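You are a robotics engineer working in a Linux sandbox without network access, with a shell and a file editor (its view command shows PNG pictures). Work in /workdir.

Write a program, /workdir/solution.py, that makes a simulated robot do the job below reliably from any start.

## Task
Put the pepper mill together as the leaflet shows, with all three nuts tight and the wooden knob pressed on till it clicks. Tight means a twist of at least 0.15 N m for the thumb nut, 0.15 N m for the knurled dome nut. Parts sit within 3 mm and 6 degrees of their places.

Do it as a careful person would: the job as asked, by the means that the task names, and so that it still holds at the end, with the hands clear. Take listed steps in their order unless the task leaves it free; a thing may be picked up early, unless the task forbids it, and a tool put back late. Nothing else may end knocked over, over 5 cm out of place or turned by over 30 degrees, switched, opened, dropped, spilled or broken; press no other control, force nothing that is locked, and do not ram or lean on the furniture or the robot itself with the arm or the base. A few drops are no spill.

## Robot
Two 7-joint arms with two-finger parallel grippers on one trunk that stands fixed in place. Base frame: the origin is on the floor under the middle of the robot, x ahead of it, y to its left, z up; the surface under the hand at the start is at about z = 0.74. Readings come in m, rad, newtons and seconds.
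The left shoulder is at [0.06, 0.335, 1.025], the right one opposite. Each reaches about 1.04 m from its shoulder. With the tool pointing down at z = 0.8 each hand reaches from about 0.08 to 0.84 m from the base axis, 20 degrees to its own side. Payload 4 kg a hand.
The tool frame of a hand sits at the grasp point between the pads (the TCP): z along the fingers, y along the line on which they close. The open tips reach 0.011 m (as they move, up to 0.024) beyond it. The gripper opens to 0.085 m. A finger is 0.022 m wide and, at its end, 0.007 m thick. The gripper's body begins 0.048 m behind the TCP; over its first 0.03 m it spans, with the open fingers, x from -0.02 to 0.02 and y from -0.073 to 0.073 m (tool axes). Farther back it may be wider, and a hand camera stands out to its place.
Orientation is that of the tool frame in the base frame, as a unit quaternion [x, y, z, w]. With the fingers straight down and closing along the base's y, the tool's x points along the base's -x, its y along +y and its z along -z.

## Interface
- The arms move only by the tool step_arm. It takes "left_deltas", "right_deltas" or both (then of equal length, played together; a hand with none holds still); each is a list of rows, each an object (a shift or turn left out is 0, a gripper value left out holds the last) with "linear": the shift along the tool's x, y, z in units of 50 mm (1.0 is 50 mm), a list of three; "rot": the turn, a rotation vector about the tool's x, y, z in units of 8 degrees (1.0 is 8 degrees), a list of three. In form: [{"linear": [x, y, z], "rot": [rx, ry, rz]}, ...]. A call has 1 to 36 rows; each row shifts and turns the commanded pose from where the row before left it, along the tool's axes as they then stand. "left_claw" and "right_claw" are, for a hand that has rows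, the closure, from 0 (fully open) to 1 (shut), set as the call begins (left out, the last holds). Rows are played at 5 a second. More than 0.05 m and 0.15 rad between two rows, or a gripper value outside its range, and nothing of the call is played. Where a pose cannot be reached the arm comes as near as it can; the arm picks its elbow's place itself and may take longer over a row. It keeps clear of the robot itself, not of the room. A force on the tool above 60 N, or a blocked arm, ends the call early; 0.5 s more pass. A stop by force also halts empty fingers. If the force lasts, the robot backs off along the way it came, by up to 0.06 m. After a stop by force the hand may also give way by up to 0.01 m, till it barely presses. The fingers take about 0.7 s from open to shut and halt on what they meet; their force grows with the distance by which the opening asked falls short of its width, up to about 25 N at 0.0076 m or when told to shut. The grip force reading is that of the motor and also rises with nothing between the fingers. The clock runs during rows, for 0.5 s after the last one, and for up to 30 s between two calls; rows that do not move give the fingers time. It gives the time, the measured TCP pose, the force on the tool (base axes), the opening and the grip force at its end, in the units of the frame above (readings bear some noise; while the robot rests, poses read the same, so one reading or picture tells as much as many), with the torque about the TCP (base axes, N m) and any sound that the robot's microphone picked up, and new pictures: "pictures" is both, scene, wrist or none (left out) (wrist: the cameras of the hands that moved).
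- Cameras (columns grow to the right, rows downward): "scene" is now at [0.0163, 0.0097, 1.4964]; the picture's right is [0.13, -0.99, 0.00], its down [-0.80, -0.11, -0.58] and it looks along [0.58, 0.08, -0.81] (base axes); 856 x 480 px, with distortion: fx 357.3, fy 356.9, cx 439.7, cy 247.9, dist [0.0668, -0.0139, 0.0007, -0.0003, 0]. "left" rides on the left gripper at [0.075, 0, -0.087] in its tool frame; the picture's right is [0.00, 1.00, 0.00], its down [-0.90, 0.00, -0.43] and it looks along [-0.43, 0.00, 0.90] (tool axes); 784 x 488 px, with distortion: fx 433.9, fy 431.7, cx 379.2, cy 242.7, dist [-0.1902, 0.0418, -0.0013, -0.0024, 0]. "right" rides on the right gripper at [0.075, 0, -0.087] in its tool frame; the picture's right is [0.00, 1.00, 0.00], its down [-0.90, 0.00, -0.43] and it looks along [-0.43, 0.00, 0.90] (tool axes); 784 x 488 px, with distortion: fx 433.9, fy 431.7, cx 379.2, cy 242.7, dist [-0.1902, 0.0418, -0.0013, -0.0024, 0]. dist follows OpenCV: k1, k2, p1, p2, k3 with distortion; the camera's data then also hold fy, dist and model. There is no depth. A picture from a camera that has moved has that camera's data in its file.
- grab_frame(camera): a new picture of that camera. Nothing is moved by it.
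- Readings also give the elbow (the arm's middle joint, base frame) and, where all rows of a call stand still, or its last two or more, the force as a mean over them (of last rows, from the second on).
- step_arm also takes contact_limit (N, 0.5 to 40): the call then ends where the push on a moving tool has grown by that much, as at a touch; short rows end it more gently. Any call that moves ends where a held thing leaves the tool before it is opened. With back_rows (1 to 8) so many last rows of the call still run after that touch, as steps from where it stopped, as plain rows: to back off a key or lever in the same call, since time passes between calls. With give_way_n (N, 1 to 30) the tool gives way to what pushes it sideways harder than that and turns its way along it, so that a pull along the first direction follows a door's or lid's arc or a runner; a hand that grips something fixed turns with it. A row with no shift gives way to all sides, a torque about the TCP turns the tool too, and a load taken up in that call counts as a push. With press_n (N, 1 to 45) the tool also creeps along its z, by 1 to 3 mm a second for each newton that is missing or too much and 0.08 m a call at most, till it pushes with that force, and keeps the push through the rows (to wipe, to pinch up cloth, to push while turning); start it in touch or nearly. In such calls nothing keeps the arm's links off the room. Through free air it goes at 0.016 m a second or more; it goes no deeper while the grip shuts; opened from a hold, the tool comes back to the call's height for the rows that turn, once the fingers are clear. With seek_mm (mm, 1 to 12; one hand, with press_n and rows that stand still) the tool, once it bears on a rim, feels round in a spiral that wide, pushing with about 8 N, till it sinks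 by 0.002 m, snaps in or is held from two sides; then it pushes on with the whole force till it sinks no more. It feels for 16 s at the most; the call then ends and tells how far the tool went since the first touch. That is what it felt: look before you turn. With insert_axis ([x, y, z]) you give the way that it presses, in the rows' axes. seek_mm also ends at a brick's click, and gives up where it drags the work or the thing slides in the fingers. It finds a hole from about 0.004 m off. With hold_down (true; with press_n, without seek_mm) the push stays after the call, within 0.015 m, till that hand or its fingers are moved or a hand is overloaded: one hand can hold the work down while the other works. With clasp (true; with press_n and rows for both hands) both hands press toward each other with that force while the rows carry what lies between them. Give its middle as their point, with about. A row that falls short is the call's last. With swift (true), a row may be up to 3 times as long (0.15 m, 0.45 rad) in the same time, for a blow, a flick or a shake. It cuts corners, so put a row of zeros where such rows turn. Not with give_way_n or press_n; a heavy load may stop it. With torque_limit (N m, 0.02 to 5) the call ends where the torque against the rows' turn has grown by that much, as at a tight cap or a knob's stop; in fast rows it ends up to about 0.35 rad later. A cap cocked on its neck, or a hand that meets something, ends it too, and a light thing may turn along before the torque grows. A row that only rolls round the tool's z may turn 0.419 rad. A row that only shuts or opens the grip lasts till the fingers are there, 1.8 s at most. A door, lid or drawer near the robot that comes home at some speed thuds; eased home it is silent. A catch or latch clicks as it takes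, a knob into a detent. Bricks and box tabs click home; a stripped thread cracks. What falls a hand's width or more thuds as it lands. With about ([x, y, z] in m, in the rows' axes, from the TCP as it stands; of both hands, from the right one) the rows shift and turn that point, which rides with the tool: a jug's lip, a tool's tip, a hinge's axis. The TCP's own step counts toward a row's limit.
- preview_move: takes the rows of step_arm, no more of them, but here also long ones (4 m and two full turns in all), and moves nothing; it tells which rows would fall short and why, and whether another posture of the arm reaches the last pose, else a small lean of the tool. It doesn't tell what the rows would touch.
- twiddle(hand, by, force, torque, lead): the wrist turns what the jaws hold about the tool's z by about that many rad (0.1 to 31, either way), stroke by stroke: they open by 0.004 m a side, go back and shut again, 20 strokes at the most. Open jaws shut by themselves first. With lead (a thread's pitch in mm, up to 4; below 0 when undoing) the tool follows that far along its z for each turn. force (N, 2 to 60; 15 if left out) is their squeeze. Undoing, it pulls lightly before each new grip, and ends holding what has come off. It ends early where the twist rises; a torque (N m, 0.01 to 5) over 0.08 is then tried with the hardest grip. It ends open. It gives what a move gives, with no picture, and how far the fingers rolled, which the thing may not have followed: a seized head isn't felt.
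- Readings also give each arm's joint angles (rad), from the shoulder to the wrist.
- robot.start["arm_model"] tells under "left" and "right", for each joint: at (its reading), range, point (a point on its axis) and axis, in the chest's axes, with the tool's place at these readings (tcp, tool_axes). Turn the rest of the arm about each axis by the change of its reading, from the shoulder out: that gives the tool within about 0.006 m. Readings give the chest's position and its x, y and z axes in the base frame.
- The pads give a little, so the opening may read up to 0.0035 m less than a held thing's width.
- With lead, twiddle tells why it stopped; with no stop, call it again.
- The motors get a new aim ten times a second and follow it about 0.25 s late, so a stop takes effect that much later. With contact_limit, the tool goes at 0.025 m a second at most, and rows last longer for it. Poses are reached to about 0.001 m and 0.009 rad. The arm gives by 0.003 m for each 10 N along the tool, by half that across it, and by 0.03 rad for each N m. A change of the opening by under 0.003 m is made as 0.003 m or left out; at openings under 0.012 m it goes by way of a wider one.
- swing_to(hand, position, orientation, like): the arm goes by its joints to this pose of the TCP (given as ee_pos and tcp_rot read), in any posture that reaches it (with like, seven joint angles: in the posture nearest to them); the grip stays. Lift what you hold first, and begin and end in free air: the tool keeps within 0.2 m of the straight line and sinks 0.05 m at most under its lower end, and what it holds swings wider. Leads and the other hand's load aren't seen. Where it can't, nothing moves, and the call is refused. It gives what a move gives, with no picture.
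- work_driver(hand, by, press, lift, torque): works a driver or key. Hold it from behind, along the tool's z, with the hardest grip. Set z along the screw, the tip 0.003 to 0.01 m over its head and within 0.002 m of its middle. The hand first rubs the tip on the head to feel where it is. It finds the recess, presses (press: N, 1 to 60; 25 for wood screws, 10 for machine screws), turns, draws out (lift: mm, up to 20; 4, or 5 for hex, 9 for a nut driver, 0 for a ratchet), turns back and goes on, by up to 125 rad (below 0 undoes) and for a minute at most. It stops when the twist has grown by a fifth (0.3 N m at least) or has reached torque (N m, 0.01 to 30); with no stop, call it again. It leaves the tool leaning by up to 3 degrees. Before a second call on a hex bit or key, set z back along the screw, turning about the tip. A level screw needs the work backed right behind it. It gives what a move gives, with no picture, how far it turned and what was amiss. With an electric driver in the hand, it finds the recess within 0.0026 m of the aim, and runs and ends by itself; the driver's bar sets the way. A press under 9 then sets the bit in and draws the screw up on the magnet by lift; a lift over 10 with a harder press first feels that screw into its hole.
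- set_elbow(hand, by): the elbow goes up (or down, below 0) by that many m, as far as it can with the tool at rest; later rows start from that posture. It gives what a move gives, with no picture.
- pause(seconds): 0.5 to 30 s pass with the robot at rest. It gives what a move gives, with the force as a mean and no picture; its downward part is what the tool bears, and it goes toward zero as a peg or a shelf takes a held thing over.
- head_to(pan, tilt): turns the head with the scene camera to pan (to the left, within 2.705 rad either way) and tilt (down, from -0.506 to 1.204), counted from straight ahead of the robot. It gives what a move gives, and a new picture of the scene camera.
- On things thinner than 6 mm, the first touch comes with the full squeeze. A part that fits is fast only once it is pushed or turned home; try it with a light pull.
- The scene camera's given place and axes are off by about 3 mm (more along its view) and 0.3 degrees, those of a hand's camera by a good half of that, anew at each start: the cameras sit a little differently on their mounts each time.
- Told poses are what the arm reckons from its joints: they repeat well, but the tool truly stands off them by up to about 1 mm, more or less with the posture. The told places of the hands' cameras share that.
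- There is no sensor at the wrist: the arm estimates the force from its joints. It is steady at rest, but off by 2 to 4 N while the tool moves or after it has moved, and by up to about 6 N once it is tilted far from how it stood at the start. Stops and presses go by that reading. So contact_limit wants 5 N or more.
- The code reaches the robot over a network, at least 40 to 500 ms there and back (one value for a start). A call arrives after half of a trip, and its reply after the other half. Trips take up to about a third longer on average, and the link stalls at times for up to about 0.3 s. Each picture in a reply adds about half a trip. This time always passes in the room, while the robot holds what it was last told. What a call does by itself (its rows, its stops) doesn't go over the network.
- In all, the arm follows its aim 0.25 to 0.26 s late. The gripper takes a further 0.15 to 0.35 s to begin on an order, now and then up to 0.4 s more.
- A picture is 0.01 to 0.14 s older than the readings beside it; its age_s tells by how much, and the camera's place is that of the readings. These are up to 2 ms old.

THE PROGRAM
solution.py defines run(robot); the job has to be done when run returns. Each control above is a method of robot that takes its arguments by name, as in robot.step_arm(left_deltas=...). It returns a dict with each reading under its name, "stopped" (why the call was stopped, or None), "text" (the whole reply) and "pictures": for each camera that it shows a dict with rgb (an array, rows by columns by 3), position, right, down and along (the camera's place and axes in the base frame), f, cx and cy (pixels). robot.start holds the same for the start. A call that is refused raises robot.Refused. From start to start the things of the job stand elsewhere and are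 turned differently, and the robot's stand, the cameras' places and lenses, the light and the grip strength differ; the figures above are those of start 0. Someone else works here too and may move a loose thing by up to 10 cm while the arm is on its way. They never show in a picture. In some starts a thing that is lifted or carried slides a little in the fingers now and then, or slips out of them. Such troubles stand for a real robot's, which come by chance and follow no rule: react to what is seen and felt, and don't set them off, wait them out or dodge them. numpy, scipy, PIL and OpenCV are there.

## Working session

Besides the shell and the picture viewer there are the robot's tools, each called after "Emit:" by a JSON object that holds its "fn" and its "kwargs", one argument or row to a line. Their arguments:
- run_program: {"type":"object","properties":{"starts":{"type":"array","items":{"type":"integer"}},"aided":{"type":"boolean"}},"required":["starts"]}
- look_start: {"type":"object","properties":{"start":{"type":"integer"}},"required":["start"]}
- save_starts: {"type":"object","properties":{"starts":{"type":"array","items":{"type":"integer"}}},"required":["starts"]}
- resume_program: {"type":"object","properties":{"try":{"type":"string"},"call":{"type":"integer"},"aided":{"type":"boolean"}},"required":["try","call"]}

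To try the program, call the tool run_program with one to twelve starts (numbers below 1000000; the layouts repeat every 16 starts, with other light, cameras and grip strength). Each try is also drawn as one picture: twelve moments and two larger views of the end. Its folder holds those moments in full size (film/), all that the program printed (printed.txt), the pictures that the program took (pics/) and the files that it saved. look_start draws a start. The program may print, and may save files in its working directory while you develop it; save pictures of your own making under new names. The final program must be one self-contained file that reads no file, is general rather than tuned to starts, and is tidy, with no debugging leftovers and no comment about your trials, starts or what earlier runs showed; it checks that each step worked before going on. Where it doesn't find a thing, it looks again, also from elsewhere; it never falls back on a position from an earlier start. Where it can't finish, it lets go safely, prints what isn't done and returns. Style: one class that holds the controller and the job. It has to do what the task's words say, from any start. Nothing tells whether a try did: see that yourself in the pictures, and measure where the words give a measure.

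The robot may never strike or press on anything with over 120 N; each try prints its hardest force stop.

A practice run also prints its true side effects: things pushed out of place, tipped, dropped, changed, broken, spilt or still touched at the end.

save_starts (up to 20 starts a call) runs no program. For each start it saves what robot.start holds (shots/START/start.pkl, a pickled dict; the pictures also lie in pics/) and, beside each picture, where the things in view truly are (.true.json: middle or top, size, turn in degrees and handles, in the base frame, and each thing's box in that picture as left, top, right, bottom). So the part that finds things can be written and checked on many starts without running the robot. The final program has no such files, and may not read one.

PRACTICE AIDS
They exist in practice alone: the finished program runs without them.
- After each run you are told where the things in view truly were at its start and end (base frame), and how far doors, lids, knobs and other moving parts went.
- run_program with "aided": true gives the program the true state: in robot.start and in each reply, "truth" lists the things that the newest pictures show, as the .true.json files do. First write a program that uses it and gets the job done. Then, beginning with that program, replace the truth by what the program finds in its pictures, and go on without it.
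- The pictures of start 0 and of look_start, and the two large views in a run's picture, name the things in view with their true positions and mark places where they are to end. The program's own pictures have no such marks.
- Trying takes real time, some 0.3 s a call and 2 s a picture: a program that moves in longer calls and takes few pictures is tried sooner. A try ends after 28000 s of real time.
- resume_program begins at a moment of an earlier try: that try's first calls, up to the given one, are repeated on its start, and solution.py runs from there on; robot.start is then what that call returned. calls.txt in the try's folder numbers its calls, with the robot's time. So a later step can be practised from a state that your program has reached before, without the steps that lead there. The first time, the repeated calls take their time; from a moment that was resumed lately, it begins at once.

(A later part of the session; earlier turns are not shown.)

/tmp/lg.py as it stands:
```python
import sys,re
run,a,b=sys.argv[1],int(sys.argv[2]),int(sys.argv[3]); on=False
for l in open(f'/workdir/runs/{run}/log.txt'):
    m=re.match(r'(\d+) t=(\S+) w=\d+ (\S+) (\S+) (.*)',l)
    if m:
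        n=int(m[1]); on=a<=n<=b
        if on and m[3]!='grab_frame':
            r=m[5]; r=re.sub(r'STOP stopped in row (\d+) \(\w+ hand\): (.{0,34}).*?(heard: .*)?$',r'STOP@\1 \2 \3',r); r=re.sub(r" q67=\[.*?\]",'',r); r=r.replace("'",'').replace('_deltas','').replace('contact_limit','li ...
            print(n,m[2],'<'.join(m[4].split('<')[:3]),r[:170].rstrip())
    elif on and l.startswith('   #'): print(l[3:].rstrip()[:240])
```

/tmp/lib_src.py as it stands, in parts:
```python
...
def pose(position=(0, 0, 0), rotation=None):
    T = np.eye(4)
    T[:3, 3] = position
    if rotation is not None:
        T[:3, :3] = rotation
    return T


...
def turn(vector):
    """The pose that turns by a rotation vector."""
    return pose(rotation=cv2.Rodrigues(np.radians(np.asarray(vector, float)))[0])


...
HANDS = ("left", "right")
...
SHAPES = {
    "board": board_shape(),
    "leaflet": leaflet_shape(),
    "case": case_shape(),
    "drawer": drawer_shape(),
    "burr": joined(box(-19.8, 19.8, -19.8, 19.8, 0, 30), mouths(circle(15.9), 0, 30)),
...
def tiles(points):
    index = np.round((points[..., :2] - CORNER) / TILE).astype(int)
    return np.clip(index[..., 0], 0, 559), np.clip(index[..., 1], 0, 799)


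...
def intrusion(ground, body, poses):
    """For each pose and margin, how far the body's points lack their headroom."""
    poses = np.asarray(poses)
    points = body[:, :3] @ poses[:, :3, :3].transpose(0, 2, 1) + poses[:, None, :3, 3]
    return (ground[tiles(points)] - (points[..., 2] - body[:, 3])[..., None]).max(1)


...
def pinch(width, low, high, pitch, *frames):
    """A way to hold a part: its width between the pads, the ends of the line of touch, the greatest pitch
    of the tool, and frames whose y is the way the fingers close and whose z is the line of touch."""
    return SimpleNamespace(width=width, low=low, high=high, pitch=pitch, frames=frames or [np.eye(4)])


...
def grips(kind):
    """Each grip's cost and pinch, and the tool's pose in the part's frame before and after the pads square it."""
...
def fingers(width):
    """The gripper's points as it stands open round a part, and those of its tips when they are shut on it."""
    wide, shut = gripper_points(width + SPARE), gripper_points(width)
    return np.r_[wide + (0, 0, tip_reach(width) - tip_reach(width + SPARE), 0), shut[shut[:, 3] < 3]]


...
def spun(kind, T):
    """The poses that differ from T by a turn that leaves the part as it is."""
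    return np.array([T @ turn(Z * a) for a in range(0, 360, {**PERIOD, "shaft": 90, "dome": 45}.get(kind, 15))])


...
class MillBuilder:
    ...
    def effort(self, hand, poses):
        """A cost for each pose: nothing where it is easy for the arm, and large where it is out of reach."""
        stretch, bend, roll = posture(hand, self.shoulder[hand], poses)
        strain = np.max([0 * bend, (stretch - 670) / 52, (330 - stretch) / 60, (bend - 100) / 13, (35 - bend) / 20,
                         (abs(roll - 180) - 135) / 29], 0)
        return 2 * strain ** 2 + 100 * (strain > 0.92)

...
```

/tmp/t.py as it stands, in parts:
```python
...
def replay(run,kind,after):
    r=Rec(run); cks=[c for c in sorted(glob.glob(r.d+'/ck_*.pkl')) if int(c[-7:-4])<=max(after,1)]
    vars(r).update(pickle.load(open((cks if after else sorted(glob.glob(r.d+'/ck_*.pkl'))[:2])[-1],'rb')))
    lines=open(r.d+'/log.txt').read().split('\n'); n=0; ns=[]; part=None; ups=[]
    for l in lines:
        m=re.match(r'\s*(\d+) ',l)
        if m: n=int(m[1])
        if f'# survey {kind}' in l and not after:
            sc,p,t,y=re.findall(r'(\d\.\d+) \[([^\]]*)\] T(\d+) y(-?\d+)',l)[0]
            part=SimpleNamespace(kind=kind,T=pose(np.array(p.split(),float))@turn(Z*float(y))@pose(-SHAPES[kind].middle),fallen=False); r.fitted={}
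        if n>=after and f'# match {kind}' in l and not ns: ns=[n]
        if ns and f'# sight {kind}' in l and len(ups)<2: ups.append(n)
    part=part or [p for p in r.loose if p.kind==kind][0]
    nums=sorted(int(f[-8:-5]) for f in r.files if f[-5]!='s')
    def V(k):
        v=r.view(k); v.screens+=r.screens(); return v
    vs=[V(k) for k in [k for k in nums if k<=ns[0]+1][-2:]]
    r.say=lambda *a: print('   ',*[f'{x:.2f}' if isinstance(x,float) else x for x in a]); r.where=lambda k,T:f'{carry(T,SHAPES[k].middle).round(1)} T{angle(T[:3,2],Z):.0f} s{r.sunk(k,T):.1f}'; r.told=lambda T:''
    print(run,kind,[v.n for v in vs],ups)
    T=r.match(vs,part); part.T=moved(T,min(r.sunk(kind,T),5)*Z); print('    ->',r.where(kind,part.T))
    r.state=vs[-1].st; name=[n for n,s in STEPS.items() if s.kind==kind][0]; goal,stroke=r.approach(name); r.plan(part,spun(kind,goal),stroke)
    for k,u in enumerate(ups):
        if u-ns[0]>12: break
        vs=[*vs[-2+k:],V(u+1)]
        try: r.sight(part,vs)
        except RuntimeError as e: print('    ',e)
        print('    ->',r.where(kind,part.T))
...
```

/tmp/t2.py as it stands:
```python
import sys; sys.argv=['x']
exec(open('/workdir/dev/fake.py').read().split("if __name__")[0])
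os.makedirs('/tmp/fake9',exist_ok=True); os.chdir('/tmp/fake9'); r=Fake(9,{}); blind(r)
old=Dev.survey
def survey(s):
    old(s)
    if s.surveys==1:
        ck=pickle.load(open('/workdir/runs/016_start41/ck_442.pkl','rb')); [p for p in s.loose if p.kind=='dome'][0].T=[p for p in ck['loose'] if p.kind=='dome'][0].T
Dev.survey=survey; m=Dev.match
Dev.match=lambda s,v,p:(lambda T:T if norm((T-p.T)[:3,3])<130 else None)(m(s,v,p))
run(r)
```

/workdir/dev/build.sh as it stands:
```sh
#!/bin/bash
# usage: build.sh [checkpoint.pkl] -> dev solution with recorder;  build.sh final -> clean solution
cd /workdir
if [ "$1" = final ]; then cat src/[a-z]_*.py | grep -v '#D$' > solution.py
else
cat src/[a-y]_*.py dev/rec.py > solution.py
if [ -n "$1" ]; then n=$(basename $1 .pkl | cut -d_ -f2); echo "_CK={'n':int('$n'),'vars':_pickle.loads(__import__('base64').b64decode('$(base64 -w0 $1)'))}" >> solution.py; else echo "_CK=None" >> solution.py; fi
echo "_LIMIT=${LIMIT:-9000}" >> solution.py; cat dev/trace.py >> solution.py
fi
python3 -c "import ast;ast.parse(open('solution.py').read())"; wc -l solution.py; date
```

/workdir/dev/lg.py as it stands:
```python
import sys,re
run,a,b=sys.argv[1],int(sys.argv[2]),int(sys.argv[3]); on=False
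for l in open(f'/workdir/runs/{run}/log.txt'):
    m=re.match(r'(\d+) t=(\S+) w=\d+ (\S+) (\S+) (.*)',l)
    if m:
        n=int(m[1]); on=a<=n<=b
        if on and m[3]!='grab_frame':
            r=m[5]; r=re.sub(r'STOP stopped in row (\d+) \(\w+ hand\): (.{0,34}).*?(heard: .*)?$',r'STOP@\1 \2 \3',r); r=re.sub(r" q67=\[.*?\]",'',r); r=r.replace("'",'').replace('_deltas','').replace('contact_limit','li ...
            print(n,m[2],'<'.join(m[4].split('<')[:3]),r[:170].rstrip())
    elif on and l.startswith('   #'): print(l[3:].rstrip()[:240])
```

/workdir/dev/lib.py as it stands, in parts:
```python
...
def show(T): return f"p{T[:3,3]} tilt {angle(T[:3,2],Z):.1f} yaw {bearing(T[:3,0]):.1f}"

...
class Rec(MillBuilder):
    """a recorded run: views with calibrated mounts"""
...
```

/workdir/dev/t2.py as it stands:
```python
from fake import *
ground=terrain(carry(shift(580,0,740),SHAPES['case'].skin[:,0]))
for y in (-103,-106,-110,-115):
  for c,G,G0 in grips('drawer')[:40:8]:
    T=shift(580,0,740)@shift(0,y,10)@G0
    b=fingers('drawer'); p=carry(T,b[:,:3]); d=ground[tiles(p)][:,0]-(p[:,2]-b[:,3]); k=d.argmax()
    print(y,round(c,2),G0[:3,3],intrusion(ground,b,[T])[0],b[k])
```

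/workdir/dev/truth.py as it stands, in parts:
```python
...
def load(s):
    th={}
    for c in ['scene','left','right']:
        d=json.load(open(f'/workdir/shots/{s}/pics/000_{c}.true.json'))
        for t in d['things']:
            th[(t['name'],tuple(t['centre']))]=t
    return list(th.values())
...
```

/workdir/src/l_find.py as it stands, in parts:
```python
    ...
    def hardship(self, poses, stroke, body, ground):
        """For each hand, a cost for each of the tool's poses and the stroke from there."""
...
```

```bash
cd /workdir; sed -i 's/ups.append(n)/ups.append(n-1)/; s/vs=\[\*vs\[-2+k:\],V(u+1)\]/vs=[*vs[-2+k:],V(min(x for x in nums if x>u))]/' /tmp/t.py; export OMP_NUM_THREADS=1 OPENBLAS_NUM_THREADS=1; cp /tmp/t.py /tmp/t2.py; (dev/py /tmp/t2.py 18,drawer,0 30,drawer,0 54,drawer,0 18,collar,409 > /tmp/o1 2>&1 &) ; sleep 2; dev/py /tmp/t.py 53,crank,507 53,bridge,217 60,knob,558 54,crank,415 60,collar,424; sleep 3; cat /tmp/o1
```

```text
022_start53 crank [512, 514] [515, 518]
    match crank 0.40 [ 685.7 -237.6  772.3] T1 s0.0 | 0.42 [ 685.1 -243.1  767.8] T0 s1.2 | 0.33 [ 684.9 -249.7  763.8] T4 s7.2 |
    -> [ 685.1 -243.1  769. ] T0 s0.0
    plan crank right 1.99  grip [ 4.    0.   25.85] goal 
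    sight crank [-2.79  0.31 -0.87] 0.58 0.08 0.70
    -> [ 682.4 -242.7  768.1] T0 s0.9
    sight crank [ 0.08  0.49 -0.23] 0.75 0.73
    -> [ 682.5 -241.8  769.1] T2 s0.8
022_start53 bridge [220, 222] [223, 226]
    match bridge 0.51 [ 738.1 -246.5  758.5] T0 s1.4 | 0.43 [ 735.  -246.5  758.6] T0 s1.3 | 0.35 [ 734.3 -252.6  766.3] T11 s0.0 |
    -> [ 738.1 -246.5  759.9] T0 s0.0
    plan bridge right 2.15  grip [ 0.    0.   21.43] goal 
    sight bridge [-3.1  -0.51 -1.76] 0.55 0.21 0.86
    -> [ 735.  -247.   758.1] T0 s1.9
    sight bridge [-0.08 -0.18  0.39] 0.86 0.79
    -> [ 734.9 -247.2  758.5] T0 s1.5
022_start60 knob [561, 563] [565, 575]
    match knob 0.47 [ 458.5 -363.8  751.6] T74 s1.8 | 0.42 [ 458.5 -363.8  751.6] T74 s1.8 | 0.05 [ 556.2 -479.7  756.8] T0 s0.2 |
    -> [ 458.5 -363.8  753.3] T74 s0.0
    plan knob left 2.59  grip [-11.11   0.    39.77] goal 
    sight knob [-2.88 -1.02 -1.84] 0.16 0.33 0.67
    -> [ 455.6 -364.8  751.5] T74 s1.8
    sight knob [0.19 0.23 0.06] 0.69 0.62
    -> [ 455.8 -364.7  751.4] T75 s1.8
022_start54 crank [418, 420] [433, 442]
    match crank 0.64 [ 685.9 -340.6  770.1] T0 s0.0 | 0.58 [ 685.9 -340.6  770. ] T0 s0.0 | 0.39 [ 688.  -337.7  762.3] T0 s6.7 |
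    -> [ 685.9 -340.6  770.1] T0 s0.0
    plan crank None 20.00
022_start60 collar [427, 429] [451, 454]
    match collar 0.40 [ 576.6 -297.7  749.8] T8 s4.3 | 0.38 [ 576.2 -297.   751.1] T0 s0.7 | 0.38 [ 576.6 -298.3  750.2] T0 s1.6 |
    -> [ 576.2 -297.   751.8] T0 s0.0
    plan collar right 1.12  grip [ 0.    0.   24.84] goal 
022_start18 drawer [23, 25] [26, 29]
    match drawer 0.17 [521.2 455.1 764.3] T4 s3.6 | 0.34 [522.9 463.  757.4] T3 s7.2 | 0.06 [509.6 518.3 766.4] T0 s0.0 |
    -> [522.9 463.  762.4] T3 s2.2
    plan drawer left 0.12  grip [-24.     3.2   41.18] goal 
    sight drawer [ 0.12 -1.4  -4.32] 0.55 0.60 0.63
    -> [523.2 462.2 759.4] T5 s4.3
    sight drawer [0.57 0.16 0.72] 0.61 0.45
    -> [523.6 462.5 760.5] T5 s2.7
022_start30 drawer [22, 24] [25, 28]
    match drawer 0.24 [566.5 529.2 763.4] T3 s2.7 | 0.36 [566.1 534.8 755.9] T0 s9.1 | 0.07 [624.  472.9 767. ] T7 s6.1 |
    -> [566.1 534.8 760.9] T0 s4.1
    plan drawer left 0.47  grip [24.    3.2  41.18] goal 
    sight drawer [-0.76 -1.49  2.24] 0.43 0.60 0.56
    -> [566.  534.3 760.2] T4 s3.8
    sight drawer [ 1.13 -0.93  3.49] 0.66 0.60
    -> [566.6 533.8 762.3] T6 s1.3
022_start54 drawer [23, 25] [26, 29]
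    match drawer 0.36 [514.  376.3 761.1] T3 s4.2 | 0.35 [513.5 378.6 758.1] T3 s5.8 | 0.06 [604.4 424.3 760.1] T5 s5.3 |
    -> [514.  376.3 765.3] T3 s0.0
    plan drawer left 0.16  grip [-24.     3.2   41.18] goal 
    sight drawer [ 0.6  -0.07 -2.99] 0.39 0.57 0.54
    -> [514.5 376.7 763.5] T4 s1.0
    sight drawer [0.25 1.39 0.03] 0.64 0.74
    -> [514.8 378.6 764.5] T6 s0.0
022_start18 collar [413, 415] [472, 475]
    match collar 0.17 [ 575.8 -300.6  749.3] T0 s2.5 | 0.15 [ 576.2 -301.3  750.1] T0 s1.7 | 0.16 [ 575.7 -300.6  749.2] T0 s2.6 |
Traceback (most recent call last):
  File "/tmp/t2.py", line 31, in <module>
    s,k,n=a.split(','); replay('022_start'+s,k,int(n))
                        ~~~~~~^^^^^^^^^^^^^^^^^^^^^^^^
  File "/tmp/t2.py", line 22, in replay
    T=r.match(vs,part); part.T=moved(T,min(r.sunk(kind,T),5)*Z); print('    ->',r.where(kind,part.T))
                                           ~~~~~~^^^^^^^^
  File "/tmp/lib_src.py", line 1395, in sunk
    skin = carry(T, SHAPES[kind].skin[:, 0])
  File "/tmp/lib_src.py", line 53, in carry
    return np.asarray(points, float) @ T[:3, :3].T + T[:3, 3]
                                       ~^^^^^^^^
TypeError: 'NoneType' object is not subscriptable
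```

```bash
cd /workdir; python3 dev/lg.py 022_start54 415 466 | cut -c1-200 | grep "^#"; cat > /tmp/t3.py <<'E'
from lib import *
r=Rec('022_start54'); vars(r).update(pickle.load(open('/workdir/runs/022_start54/ck_415.pkl','rb')))
for k,T in r.fixtures: print(k,show(T))
for p in r.loose: print(p.kind,show(p.T))
part=[p for p in r.loose if p.kind=='crank'][0]; T=pose((685.9,-340.6,770.1))@turn(Z*-90)@pose(-SHAPES['crank'].middle)
ground=r.ground(part)
for grip in grips('crank')[:10]:
    body=fingers(grip.pinch.width); ends=spun('crank',T)@grip.T
    print(round(grip.cost,2),grip.T[:3,3], r.hardship(ends,40*Z,body,ground).min(1), [r.effort(h,ends) for h in HANDS], intrusion(ground,body,ends))
i,j=tiles(T[:3,3]); g=ground[i-60:i+60,j-60:j+60,0][::-1,::-1]
cv2.imwrite('/tmp/a.png',cv2.resize(cv2.applyColorMap(np.uint8(np.clip((g-740)*5,0,255)),cv2.COLORMAP_JET),None,fx=4,fy=4,interpolation=0))
E
dev/py /tmp/t3.py
```

```text
# gauge collar case 0.73 d[-0.  -0.2  0.1] 0.0 | collar 0.75 [  0.2  -0.4 131.9] lean[-0.   0.5] y-0.1
# CHECKPOINT crank 415 cpu 271
# match crank 0.64 [ 685.9 -340.6  770.1] T0 y-90 | 0.58 [ 685.9 -340.6  770. ] T0 y-90 | 0.39 [ 688.  -337.7  762.3] T0 y-90 |
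# plan crank None 20.00
# plan crank None 20.00
# plan crank None 20.00
# match dome 0.24 [ 707.1 -307.2  759.9] T83 y160 | 0.13 [ 761.5 -377.1  765.5] T96 y28 | 0.13 [ 761.5 -377.1  765.5] T96 y28 |
# match dome 0.21 [ 709.  -308.   758.5] T93 y-172 | 0.21 [ 709.  -308.   758.5] T93 y-172 |
# match crank 0.66 [ 684.6 -341.2  769.1] T0 y-90 | 0.60 [ 684.2 -341.5  766.9] T0 y-89 | 0.48 [ 684.9 -348.8  768.8] T0 y-89 |
# plan crank right 1.91 [ 684.4 -307.7  782. ] lean 0 yaw 90 grip [ 4.   0.  25.9] goal [584.4 -69.9 905.8] lean 0 yaw 93
# sight crank [ 0.  -0.  -0.3] 0.58 0.63 0.12
# TROUBLE crank the crank is no longer where it was
# CHECKPOINT trouble 434 cpu 294
# match crank 0.54 [ 685.9 -341.   770.3] T0 y-89 | 0.49 [ 686.4 -340.9  771.6] T0 y-89 | 0.44 [ 687.5 -334.6  775.2] T4 y-88 |
# plan crank right 1.73 [ 685.2 -307.5  782.3] lean 0 yaw 91 grip [ 4.   0.  25.1] goal [584.4 -69.9 905.1] lean 0 yaw 93
# sight crank [ 0.8 -0.1 -0.8] 0.66 0.26 0.66
# sight crank [ 0.1  0.5 -1. ] 0.74 0.76
# gripped crank 22.10 [-4.1  0.  26.5] [-4.   0.  25.1]
# watch left [240  30  62] 0.75 [0.5 0.5]
# gauge crank case 0.69 d[ 0.1 -0.3  0.3] -0.0 | shaft 0.39 [ 0. -0. 50.] lean[0.1 0.1] y-0.0 | HELD 0.57 [  0.7   0.1 173.9] lean[0.3 1.7] y0.2 d[ 0.7 -0.9 -0.9]
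# gauge crank case 0.71 d[-0.4  0.1 -0. ] 0.1 | shaft 0.42 [ 0. -0. 50.] lean[0.1 0.1] y-0.0 | HELD 0.60 [  0.4  -0.1 165.2] lean[ 0.1 -0.2] y-0.3 d[-0.5 -1.3  0.6]
# ledge crank 158.80 try 0 [ -0.3   0.3 154.3] [ 0.1 -0.2]
# ledge crank 147.40 try 0 [ -0.3   0.  141.8] [ 0.1 -0.2]
# gauge crank case 0.71 d[ 0.4  0.2 -0. ] -0.1 | crank 0.65 [  0.2   0.4 141.3] lean[-0.5  4.2] y0.1
# CHECKPOINT dome nut 465 cpu 308
leaflet p[802.19 -57.35 744.27] tilt 0.0 yaw -94.4
board p[613.53 249.47 740.  ] tilt 0.0 yaw -82.4
board p[ 645.2 -349.5  740. ] tilt 0.0 yaw -89.9
holder p[711.38 171.55 748.  ] tilt 0.0 yaw -82.4
peg p[601.58 172.23 748.  ] tilt 0.0 yaw -82.4
rib p[ 708.13 -315.37  748.  ] tilt 0.0 yaw -89.9
rib p[ 708.27 -379.37  748.  ] tilt 0.0 yaw -89.9
knob p[ 502.93 -233.42  740.85] tilt 0.0 yaw -0.0
crank p[ 685.63 -303.35  757.83] tilt 0.0 yaw -90.1
dome p[ 709.9  -317.15  762.93] tilt 96.7 yaw -59.0
0.01 [ 4.    0.   21.54] [193.53  53.7 ] [array([138.57]), array([0.])] [[20.45 20.45 20.45 20.45 20.45]]
0.01 [ 4.    0.   21.54] [193.53  53.7 ] [array([138.57]), array([0.])] [[20.45 20.45 20.45 20.45 20.45]]
0.01 [ 4.    0.   22.26] [193.56  53.7 ] [array([138.59]), array([0.])] [[19.73 19.73 19.73 19.73 19.73]]
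0.01 [ 4.    0.   22.26] [193.56  53.7 ] [array([138.59]), array([0.])] [[19.73 19.73 19.73 19.73 19.73]]
0.03 [ 4.    0.   20.82] [193.5  53.7] [array([138.55]), array([0.])] [[21.17 21.17 21.17 21.17 21.17]]
0.03 [ 4.    0.   20.82] [193.5  53.7] [array([138.55]), array([0.])] [[21.17 21.17 21.17 21.17 21.17]]
0.04 [ 4.    0.   22.98] [193.59  53.7 ] [array([138.61]), array([0.])] [[19.02 19.02 19.02 19.02 19.02]]
0.04 [ 4.    0.   22.98] [193.59  53.7 ] [array([138.61]), array([0.])] [[19.02 19.02 19.02 19.02 19.02]]
0.14 [ 4.   0.  23.7] [193.62  53.7 ] [array([138.62]), array([0.])] [[18.3 18.3 18.3 18.3 18.3]]
0.14 [ 4.   0.  23.7] [193.62  53.7 ] [array([138.62]), array([0.])] [[18.3 18.3 18.3 18.3 18.3]]
```

```bash
cd /workdir; for d in runs/022_*; do echo "$d: twiddles $(grep -c 'screw_down<' $d/log.txt) tight $(grep 'screw_down<' $d/log.txt | grep -c 'torque') click $(grep '# press' $d/log.txt | tail -1)"; done; grep 'screw_down<' runs/022_start48/log.txt | cut -c1-330; head -5 runs/022_start48/calls.txt | cut -c1-200; grep -n twiddle runs/022_start48/calls.txt | cut -c1-250
```

```text
runs/022_start18: twiddles 12 tight 12 click    # press 28 [ 0.9 -0.1 -9.1] True
runs/022_start23: twiddles 12 tight 12 click    # press 28 [ 2.5  0.8 -4.6] True
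runs/022_start25: twiddles 0 tight 0 click 
runs/022_start27: twiddles 12 tight 12 click    # press 28 [ 1.3 -0.8 -3.8] True
runs/022_start30: twiddles 13 tight 13 click    # press 28 [ 3.1 -0.1 -4.3] True
runs/022_start48: twiddles 13 tight 12 click    # press 28 [ 1.2 -1.4 -3. ] True
runs/022_start51: twiddles 13 tight 12 click    # press 28 [ 2.7 -2.2 -1. ] True
runs/022_start53: twiddles 13 tight 12 click    # press 20 [ 1.4 -0.4  0.6] True
runs/022_start54: twiddles 13 tight 12 click    # press 28 [ 1.1  0.  -5. ] True
runs/022_start60: twiddles 12 tight 12 click    # press 28 [ 2.5 -1.  -3.2] True
runs/022_start61: twiddles 12 tight 12 click    # press 20 [ 2.  -0.6  0. ] True
runs/022_start65: twiddles 12 tight 12 click    # press 28 [ 0.5 -0.2 -4.1] True
271 t=685.8 w=2121 twiddle screw_down<tighten<assemble<persist<build {'hand': 'left', 'by': 31, 'force': 15, 'torque': 0.25, 'lead': 1.0} l:[543.9, 141.6, 894.3] F[0.5, 0.5, -2.0] g36.4/0.0 q67=[1.171, 2.841]  right_still pressing with: 14 fingers rolled: 17.977 strokes: 6
272 t=757.7 w=2485 twiddle screw_down<tighten<assemble<persist<build {'hand': 'left', 'by': 31, 'force': 15, 'torque': 0.25, 'lead': 1.0} l:[543.5, 142.0, 894.0] F[0.7, 0.7, -1.4] g35.2/0.1 q67=[1.175, 2.96]  right_still pressing with: 14 fingers rolled: 15.882 strokes: 6
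273 t=803.0 w=2728 twiddle screw_down<tighten<assemble<persist<build {'hand': 'left', 'by': 31, 'force': 15, 'torque': 0.25, 'lead': 1.0} l:[543.3, 142.1, 894.7] F[0.0, 0.1, -1.9] g35.2/0.1 q67=[1.035, 1.065] STOP the twist at the wrist rose to the torque asked for right_still pressing with: 14 fingers rolled: 4.957 strokes: 5 s
274 t=803.9 w=2734 step_arm screw_down<tighten<assemble<persist<build {'left_deltas': 1} l:[543.1, 142.0, 894.0] F[0.3, -0.3, -1.4] g35.2/0.0 q67=[1.033, 1.063]  right_still pressing with: 14
275 t=815.3 w=2793 twiddle screw_down<tighten<assemble<persist<build {'hand': 'left', 'by': 31, 'force': 15, 'torque': 0.25, 'lead': 1.0} l:[543.5, 142.3, 894.5] F[-0.2, -0.3, -1.7] g35.2/0.0 q67=[1.038, 1.126] STOP the twist at the wrist rose to the torque asked for right_still pressing with: 14 fingers rolled: 0.035 strokes: 2
321 t=973.7 w=3303 twiddle screw_down<tighten<assemble<persist<build {'hand': 'right', 'by': 31, 'force': 15, 'torque': 0.25, 'lead': 1.0} r:[559.0, 42.7, 894.0] F[0.5, 1.2, 1.6] g35.2/0.1 q67=[1.361, -2.983]  left_still pressing with: 14 fingers rolled: 13.788 strokes: 5
322 t=1044.7 w=3684 twiddle screw_down<tighten<assemble<persist<build {'hand': 'right', 'by': 31, 'force': 15, 'torque': 0.25, 'lead': 1.0} r:[558.6, 42.5, 894.0] F[0.4, 0.8, 0.3] g35.2/0.1 q67=[1.306, -2.857]  left_still pressing with: 14 fingers rolled: 15.533 strokes: 6
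323 t=1098.5 w=3992 twiddle screw_down<tighten<assemble<persist<build {'hand': 'right', 'by': 31, 'force': 15, 'torque': 0.25, 'lead': 1.0} r:[558.5, 42.4, 892.9] F[1.4, 1.8, 0.7] g35.2/0.1 q67=[1.244, -2.11] STOP the twist at the wrist rose to the torque asked for left_still pressing with: 14 fingers rolled: 9.006 strokes: 5 st
324 t=1110.8 w=4053 twiddle screw_down<tighten<assemble<persist<build {'hand': 'right', 'by': 31, 'force': 15, 'torque': 0.25, 'lead': 1.0} r:[558.2, 41.8, 893.5] F[-0.9, 1.9, 0.2] g35.2/0.1 q67=[1.246, -2.173] STOP the twist at the wrist rose to the torque asked for left_still pressing with: 14 fingers rolled: 0.035 strokes: 2 
471 t=1489.1 w=4848 twiddle screw_down<tighten<assemble<persist<build {'hand': 'left', 'by': 31, 'force': 15, 'torque': 0.25, 'lead': 1.0} l:[550.9, 94.2, 921.2] F[0.5, -0.5, -0.1] g35.2/0.0 q67=[1.293, 2.813]  fingers rolled: 17.977 strokes: 6
472 t=1560.5 w=5106 twiddle screw_down<tighten<assemble<persist<build {'hand': 'left', 'by': 31, 'force': 15, 'torque': 0.25, 'lead': 1.0} l:[551.9, 93.3, 919.3] F[-0.8, 0.8, -0.9] g35.2/0.1 q67=[1.299, 2.964]  fingers rolled: 15.882 strokes: 6
473 t=1601.9 w=5274 twiddle screw_down<tighten<assemble<persist<build {'hand': 'left', 'by': 31, 'force': 15, 'torque': 0.25, 'lead': 1.0} l:[553.5, 93.2, 918.9] F[-1.7, 0.5, -2.8] g35.5/0.0 q67=[1.222, 1.957] STOP the twist at the wrist rose to the torque asked for fingers rolled: 5.061 strokes: 4 stopped: the twist at the wris
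474 t=1613.6 w=5306 twiddle screw_down<tighten<assemble<persist<build {'hand': 'left', 'by': 31, 'force': 15, 'torque': 0.25, 'lead': 1.0} l:[554.0, 93.3, 919.1] F[0.3, 1.0, -1.2] g36.0/0.1 q67=[1.229, 2.033] STOP the twist at the wrist rose to the torque asked for fingers rolled: 0.035 strokes: 2 stopped: the twist at the wrist
1 3.0 s step_arm
2 3.2 s grab_frame
3 3.7 s grab_frame
4 6.7 s step_arm
5 6.9 s grab_frame
271:271 685.8 s twiddle
272:272 757.7 s twiddle
273:273 803.0 s twiddle
275:275 815.3 s twiddle
321:321 973.7 s twiddle
322:322 1044.7 s twiddle
323:323 1098.5 s twiddle
324:324 1110.8 s twiddle
471:471 1489.1 s twiddle
472:472 1560.5 s twiddle
473:473 1601.9 s twiddle
474:474 1613.6 s twiddle
```

```bash
cd /workdir; export OMP_NUM_THREADS=1 OPENBLAS_NUM_THREADS=1; timeout 400 dev/py fake.py blind 9 2>&1 | tail -5; dev/build.sh final; python3 dev/lint.py; head -30 solution.py; grep -n "#" solution.py | grep -v "# -----" | cut -c1-170
```

```text
   # ledge knob 165.80 try 0 [ 78.   -0.  160.3] [78.  0.]
   # press 20 [ 0.   0.  -0.2] True
wall 32 cpu 32 calls 331 done 13
sim time 1378
case [ 0. -0.  0.] | drawer [  0.  -56.7  10.2] | burr [ 0.2 -0.  58. ] | shaft [ 0. -0. 50.] | cone [-0. -0. 64.] | hopper [ 0.  0. 75.] | bridge [ -0.   0. 115.] | bush [  0.  -0. 115.] | collar [ -0.   -0.  131.8] | crank [  0.   -0.  139.8] | nut [-50.   -0.  122.8] | nut [ 50.    0.  122.8] | dome [  0.   -0.  147.6] | knob [ 78.   -0.  147.6]
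2322 solution.py
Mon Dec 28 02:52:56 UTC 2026
"""Assembles the pepper mill with two arms, guided by the hand cameras and by touch.

Lengths are in mm and angles in degrees; a pose is a 4x4 matrix in the base frame.
"""
from functools import lru_cache
from itertools import islice, product
from types import SimpleNamespace

import cv2
import numpy as np
from scipy.spatial.transform import Rotation

X, Y, Z = np.eye(3)


# ---------------------------------------------------------------- poses

def unit(v):
    v = np.asarray(v, float)
    return v / np.maximum(np.linalg.norm(v, axis=-1, keepdims=True), 1e-12)


def norm(v):
    return float(np.linalg.norm(v))


def pose(position=(0, 0, 0), rotation=None):
    T = np.eye(4)
    T[:3, 3] = position
    if rotation is not None:
447:# What is fixed on the board that holds the shaft, and on the one that bears the bridge.
450:# Colours as log ratios (red/green, green/blue, brightness) to the table top's, and their spreads.
465:# The turn about its z after which a part that is not round looks the same.
468:# The tilts at which things may come to rest.
473:# The things that face the robot: their least yaw, and the span from there.
758:    return score * (0.75 if kind == "dome" and T[2, 2] < -0.9 else 1)  # it seldom balances on its cap
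954:        view.responses.clear()  # to spare memory
989:# How things may have moved: the likely spread of their shift and turn, the shifts and turns
990:# to try, and the toll for each mm or degree of them.
1147:# The tilts at which a part may be set down, in order of choice, where it is not only upright.
1245:# Where to try again, as x, y and yaw, when a part catches on a ledge.
1250:# Where the drawer's way in is checked, as y, and how much higher it is tried when it catches.
1253:PUSH_OFFSET = 29.7  # from the drawer's front to the TCP, when the side of the fingers touches its knob
1287:RIVALS = {"nut": "bush", "bush": "nut"}  # parts that look alike
1288:FAINT = ("cone", "dome")  # parts that are looked for last, as other things may pass for them
1290:TORQUE = 0.25  # N m; well over what the nuts need to be tight
1302:        self.mount = {hand: np.eye(4) for hand in HANDS}  # how each camera truly sits
1303:        self.tint = {}  # the table's hue in each camera
1307:        self.watcher = None  # the watching camera's last pose, as told and as measured
1308:        self.fixtures = []  # (kind, pose) of what stays on the table
1310:        self.loose = []  # the parts that lie about, each with its kind and pose
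1311:        self.refuted = []  # sightings that a close look did not bear out
1313:        self.fitted = {}  # for each step's part, its pose in the case's frame
```

```bash
cd /workdir; rm -rf /tmp/src_023; cp -r src /tmp/src_023; cp solution.py /tmp/solution_023.py; grep -n "say(\|trace\|checkpoint\|pickle\|open(" solution.py; df -h /workdir | tail -1
```

```text
/dev/vda        252G   12G   70G  15% /
```

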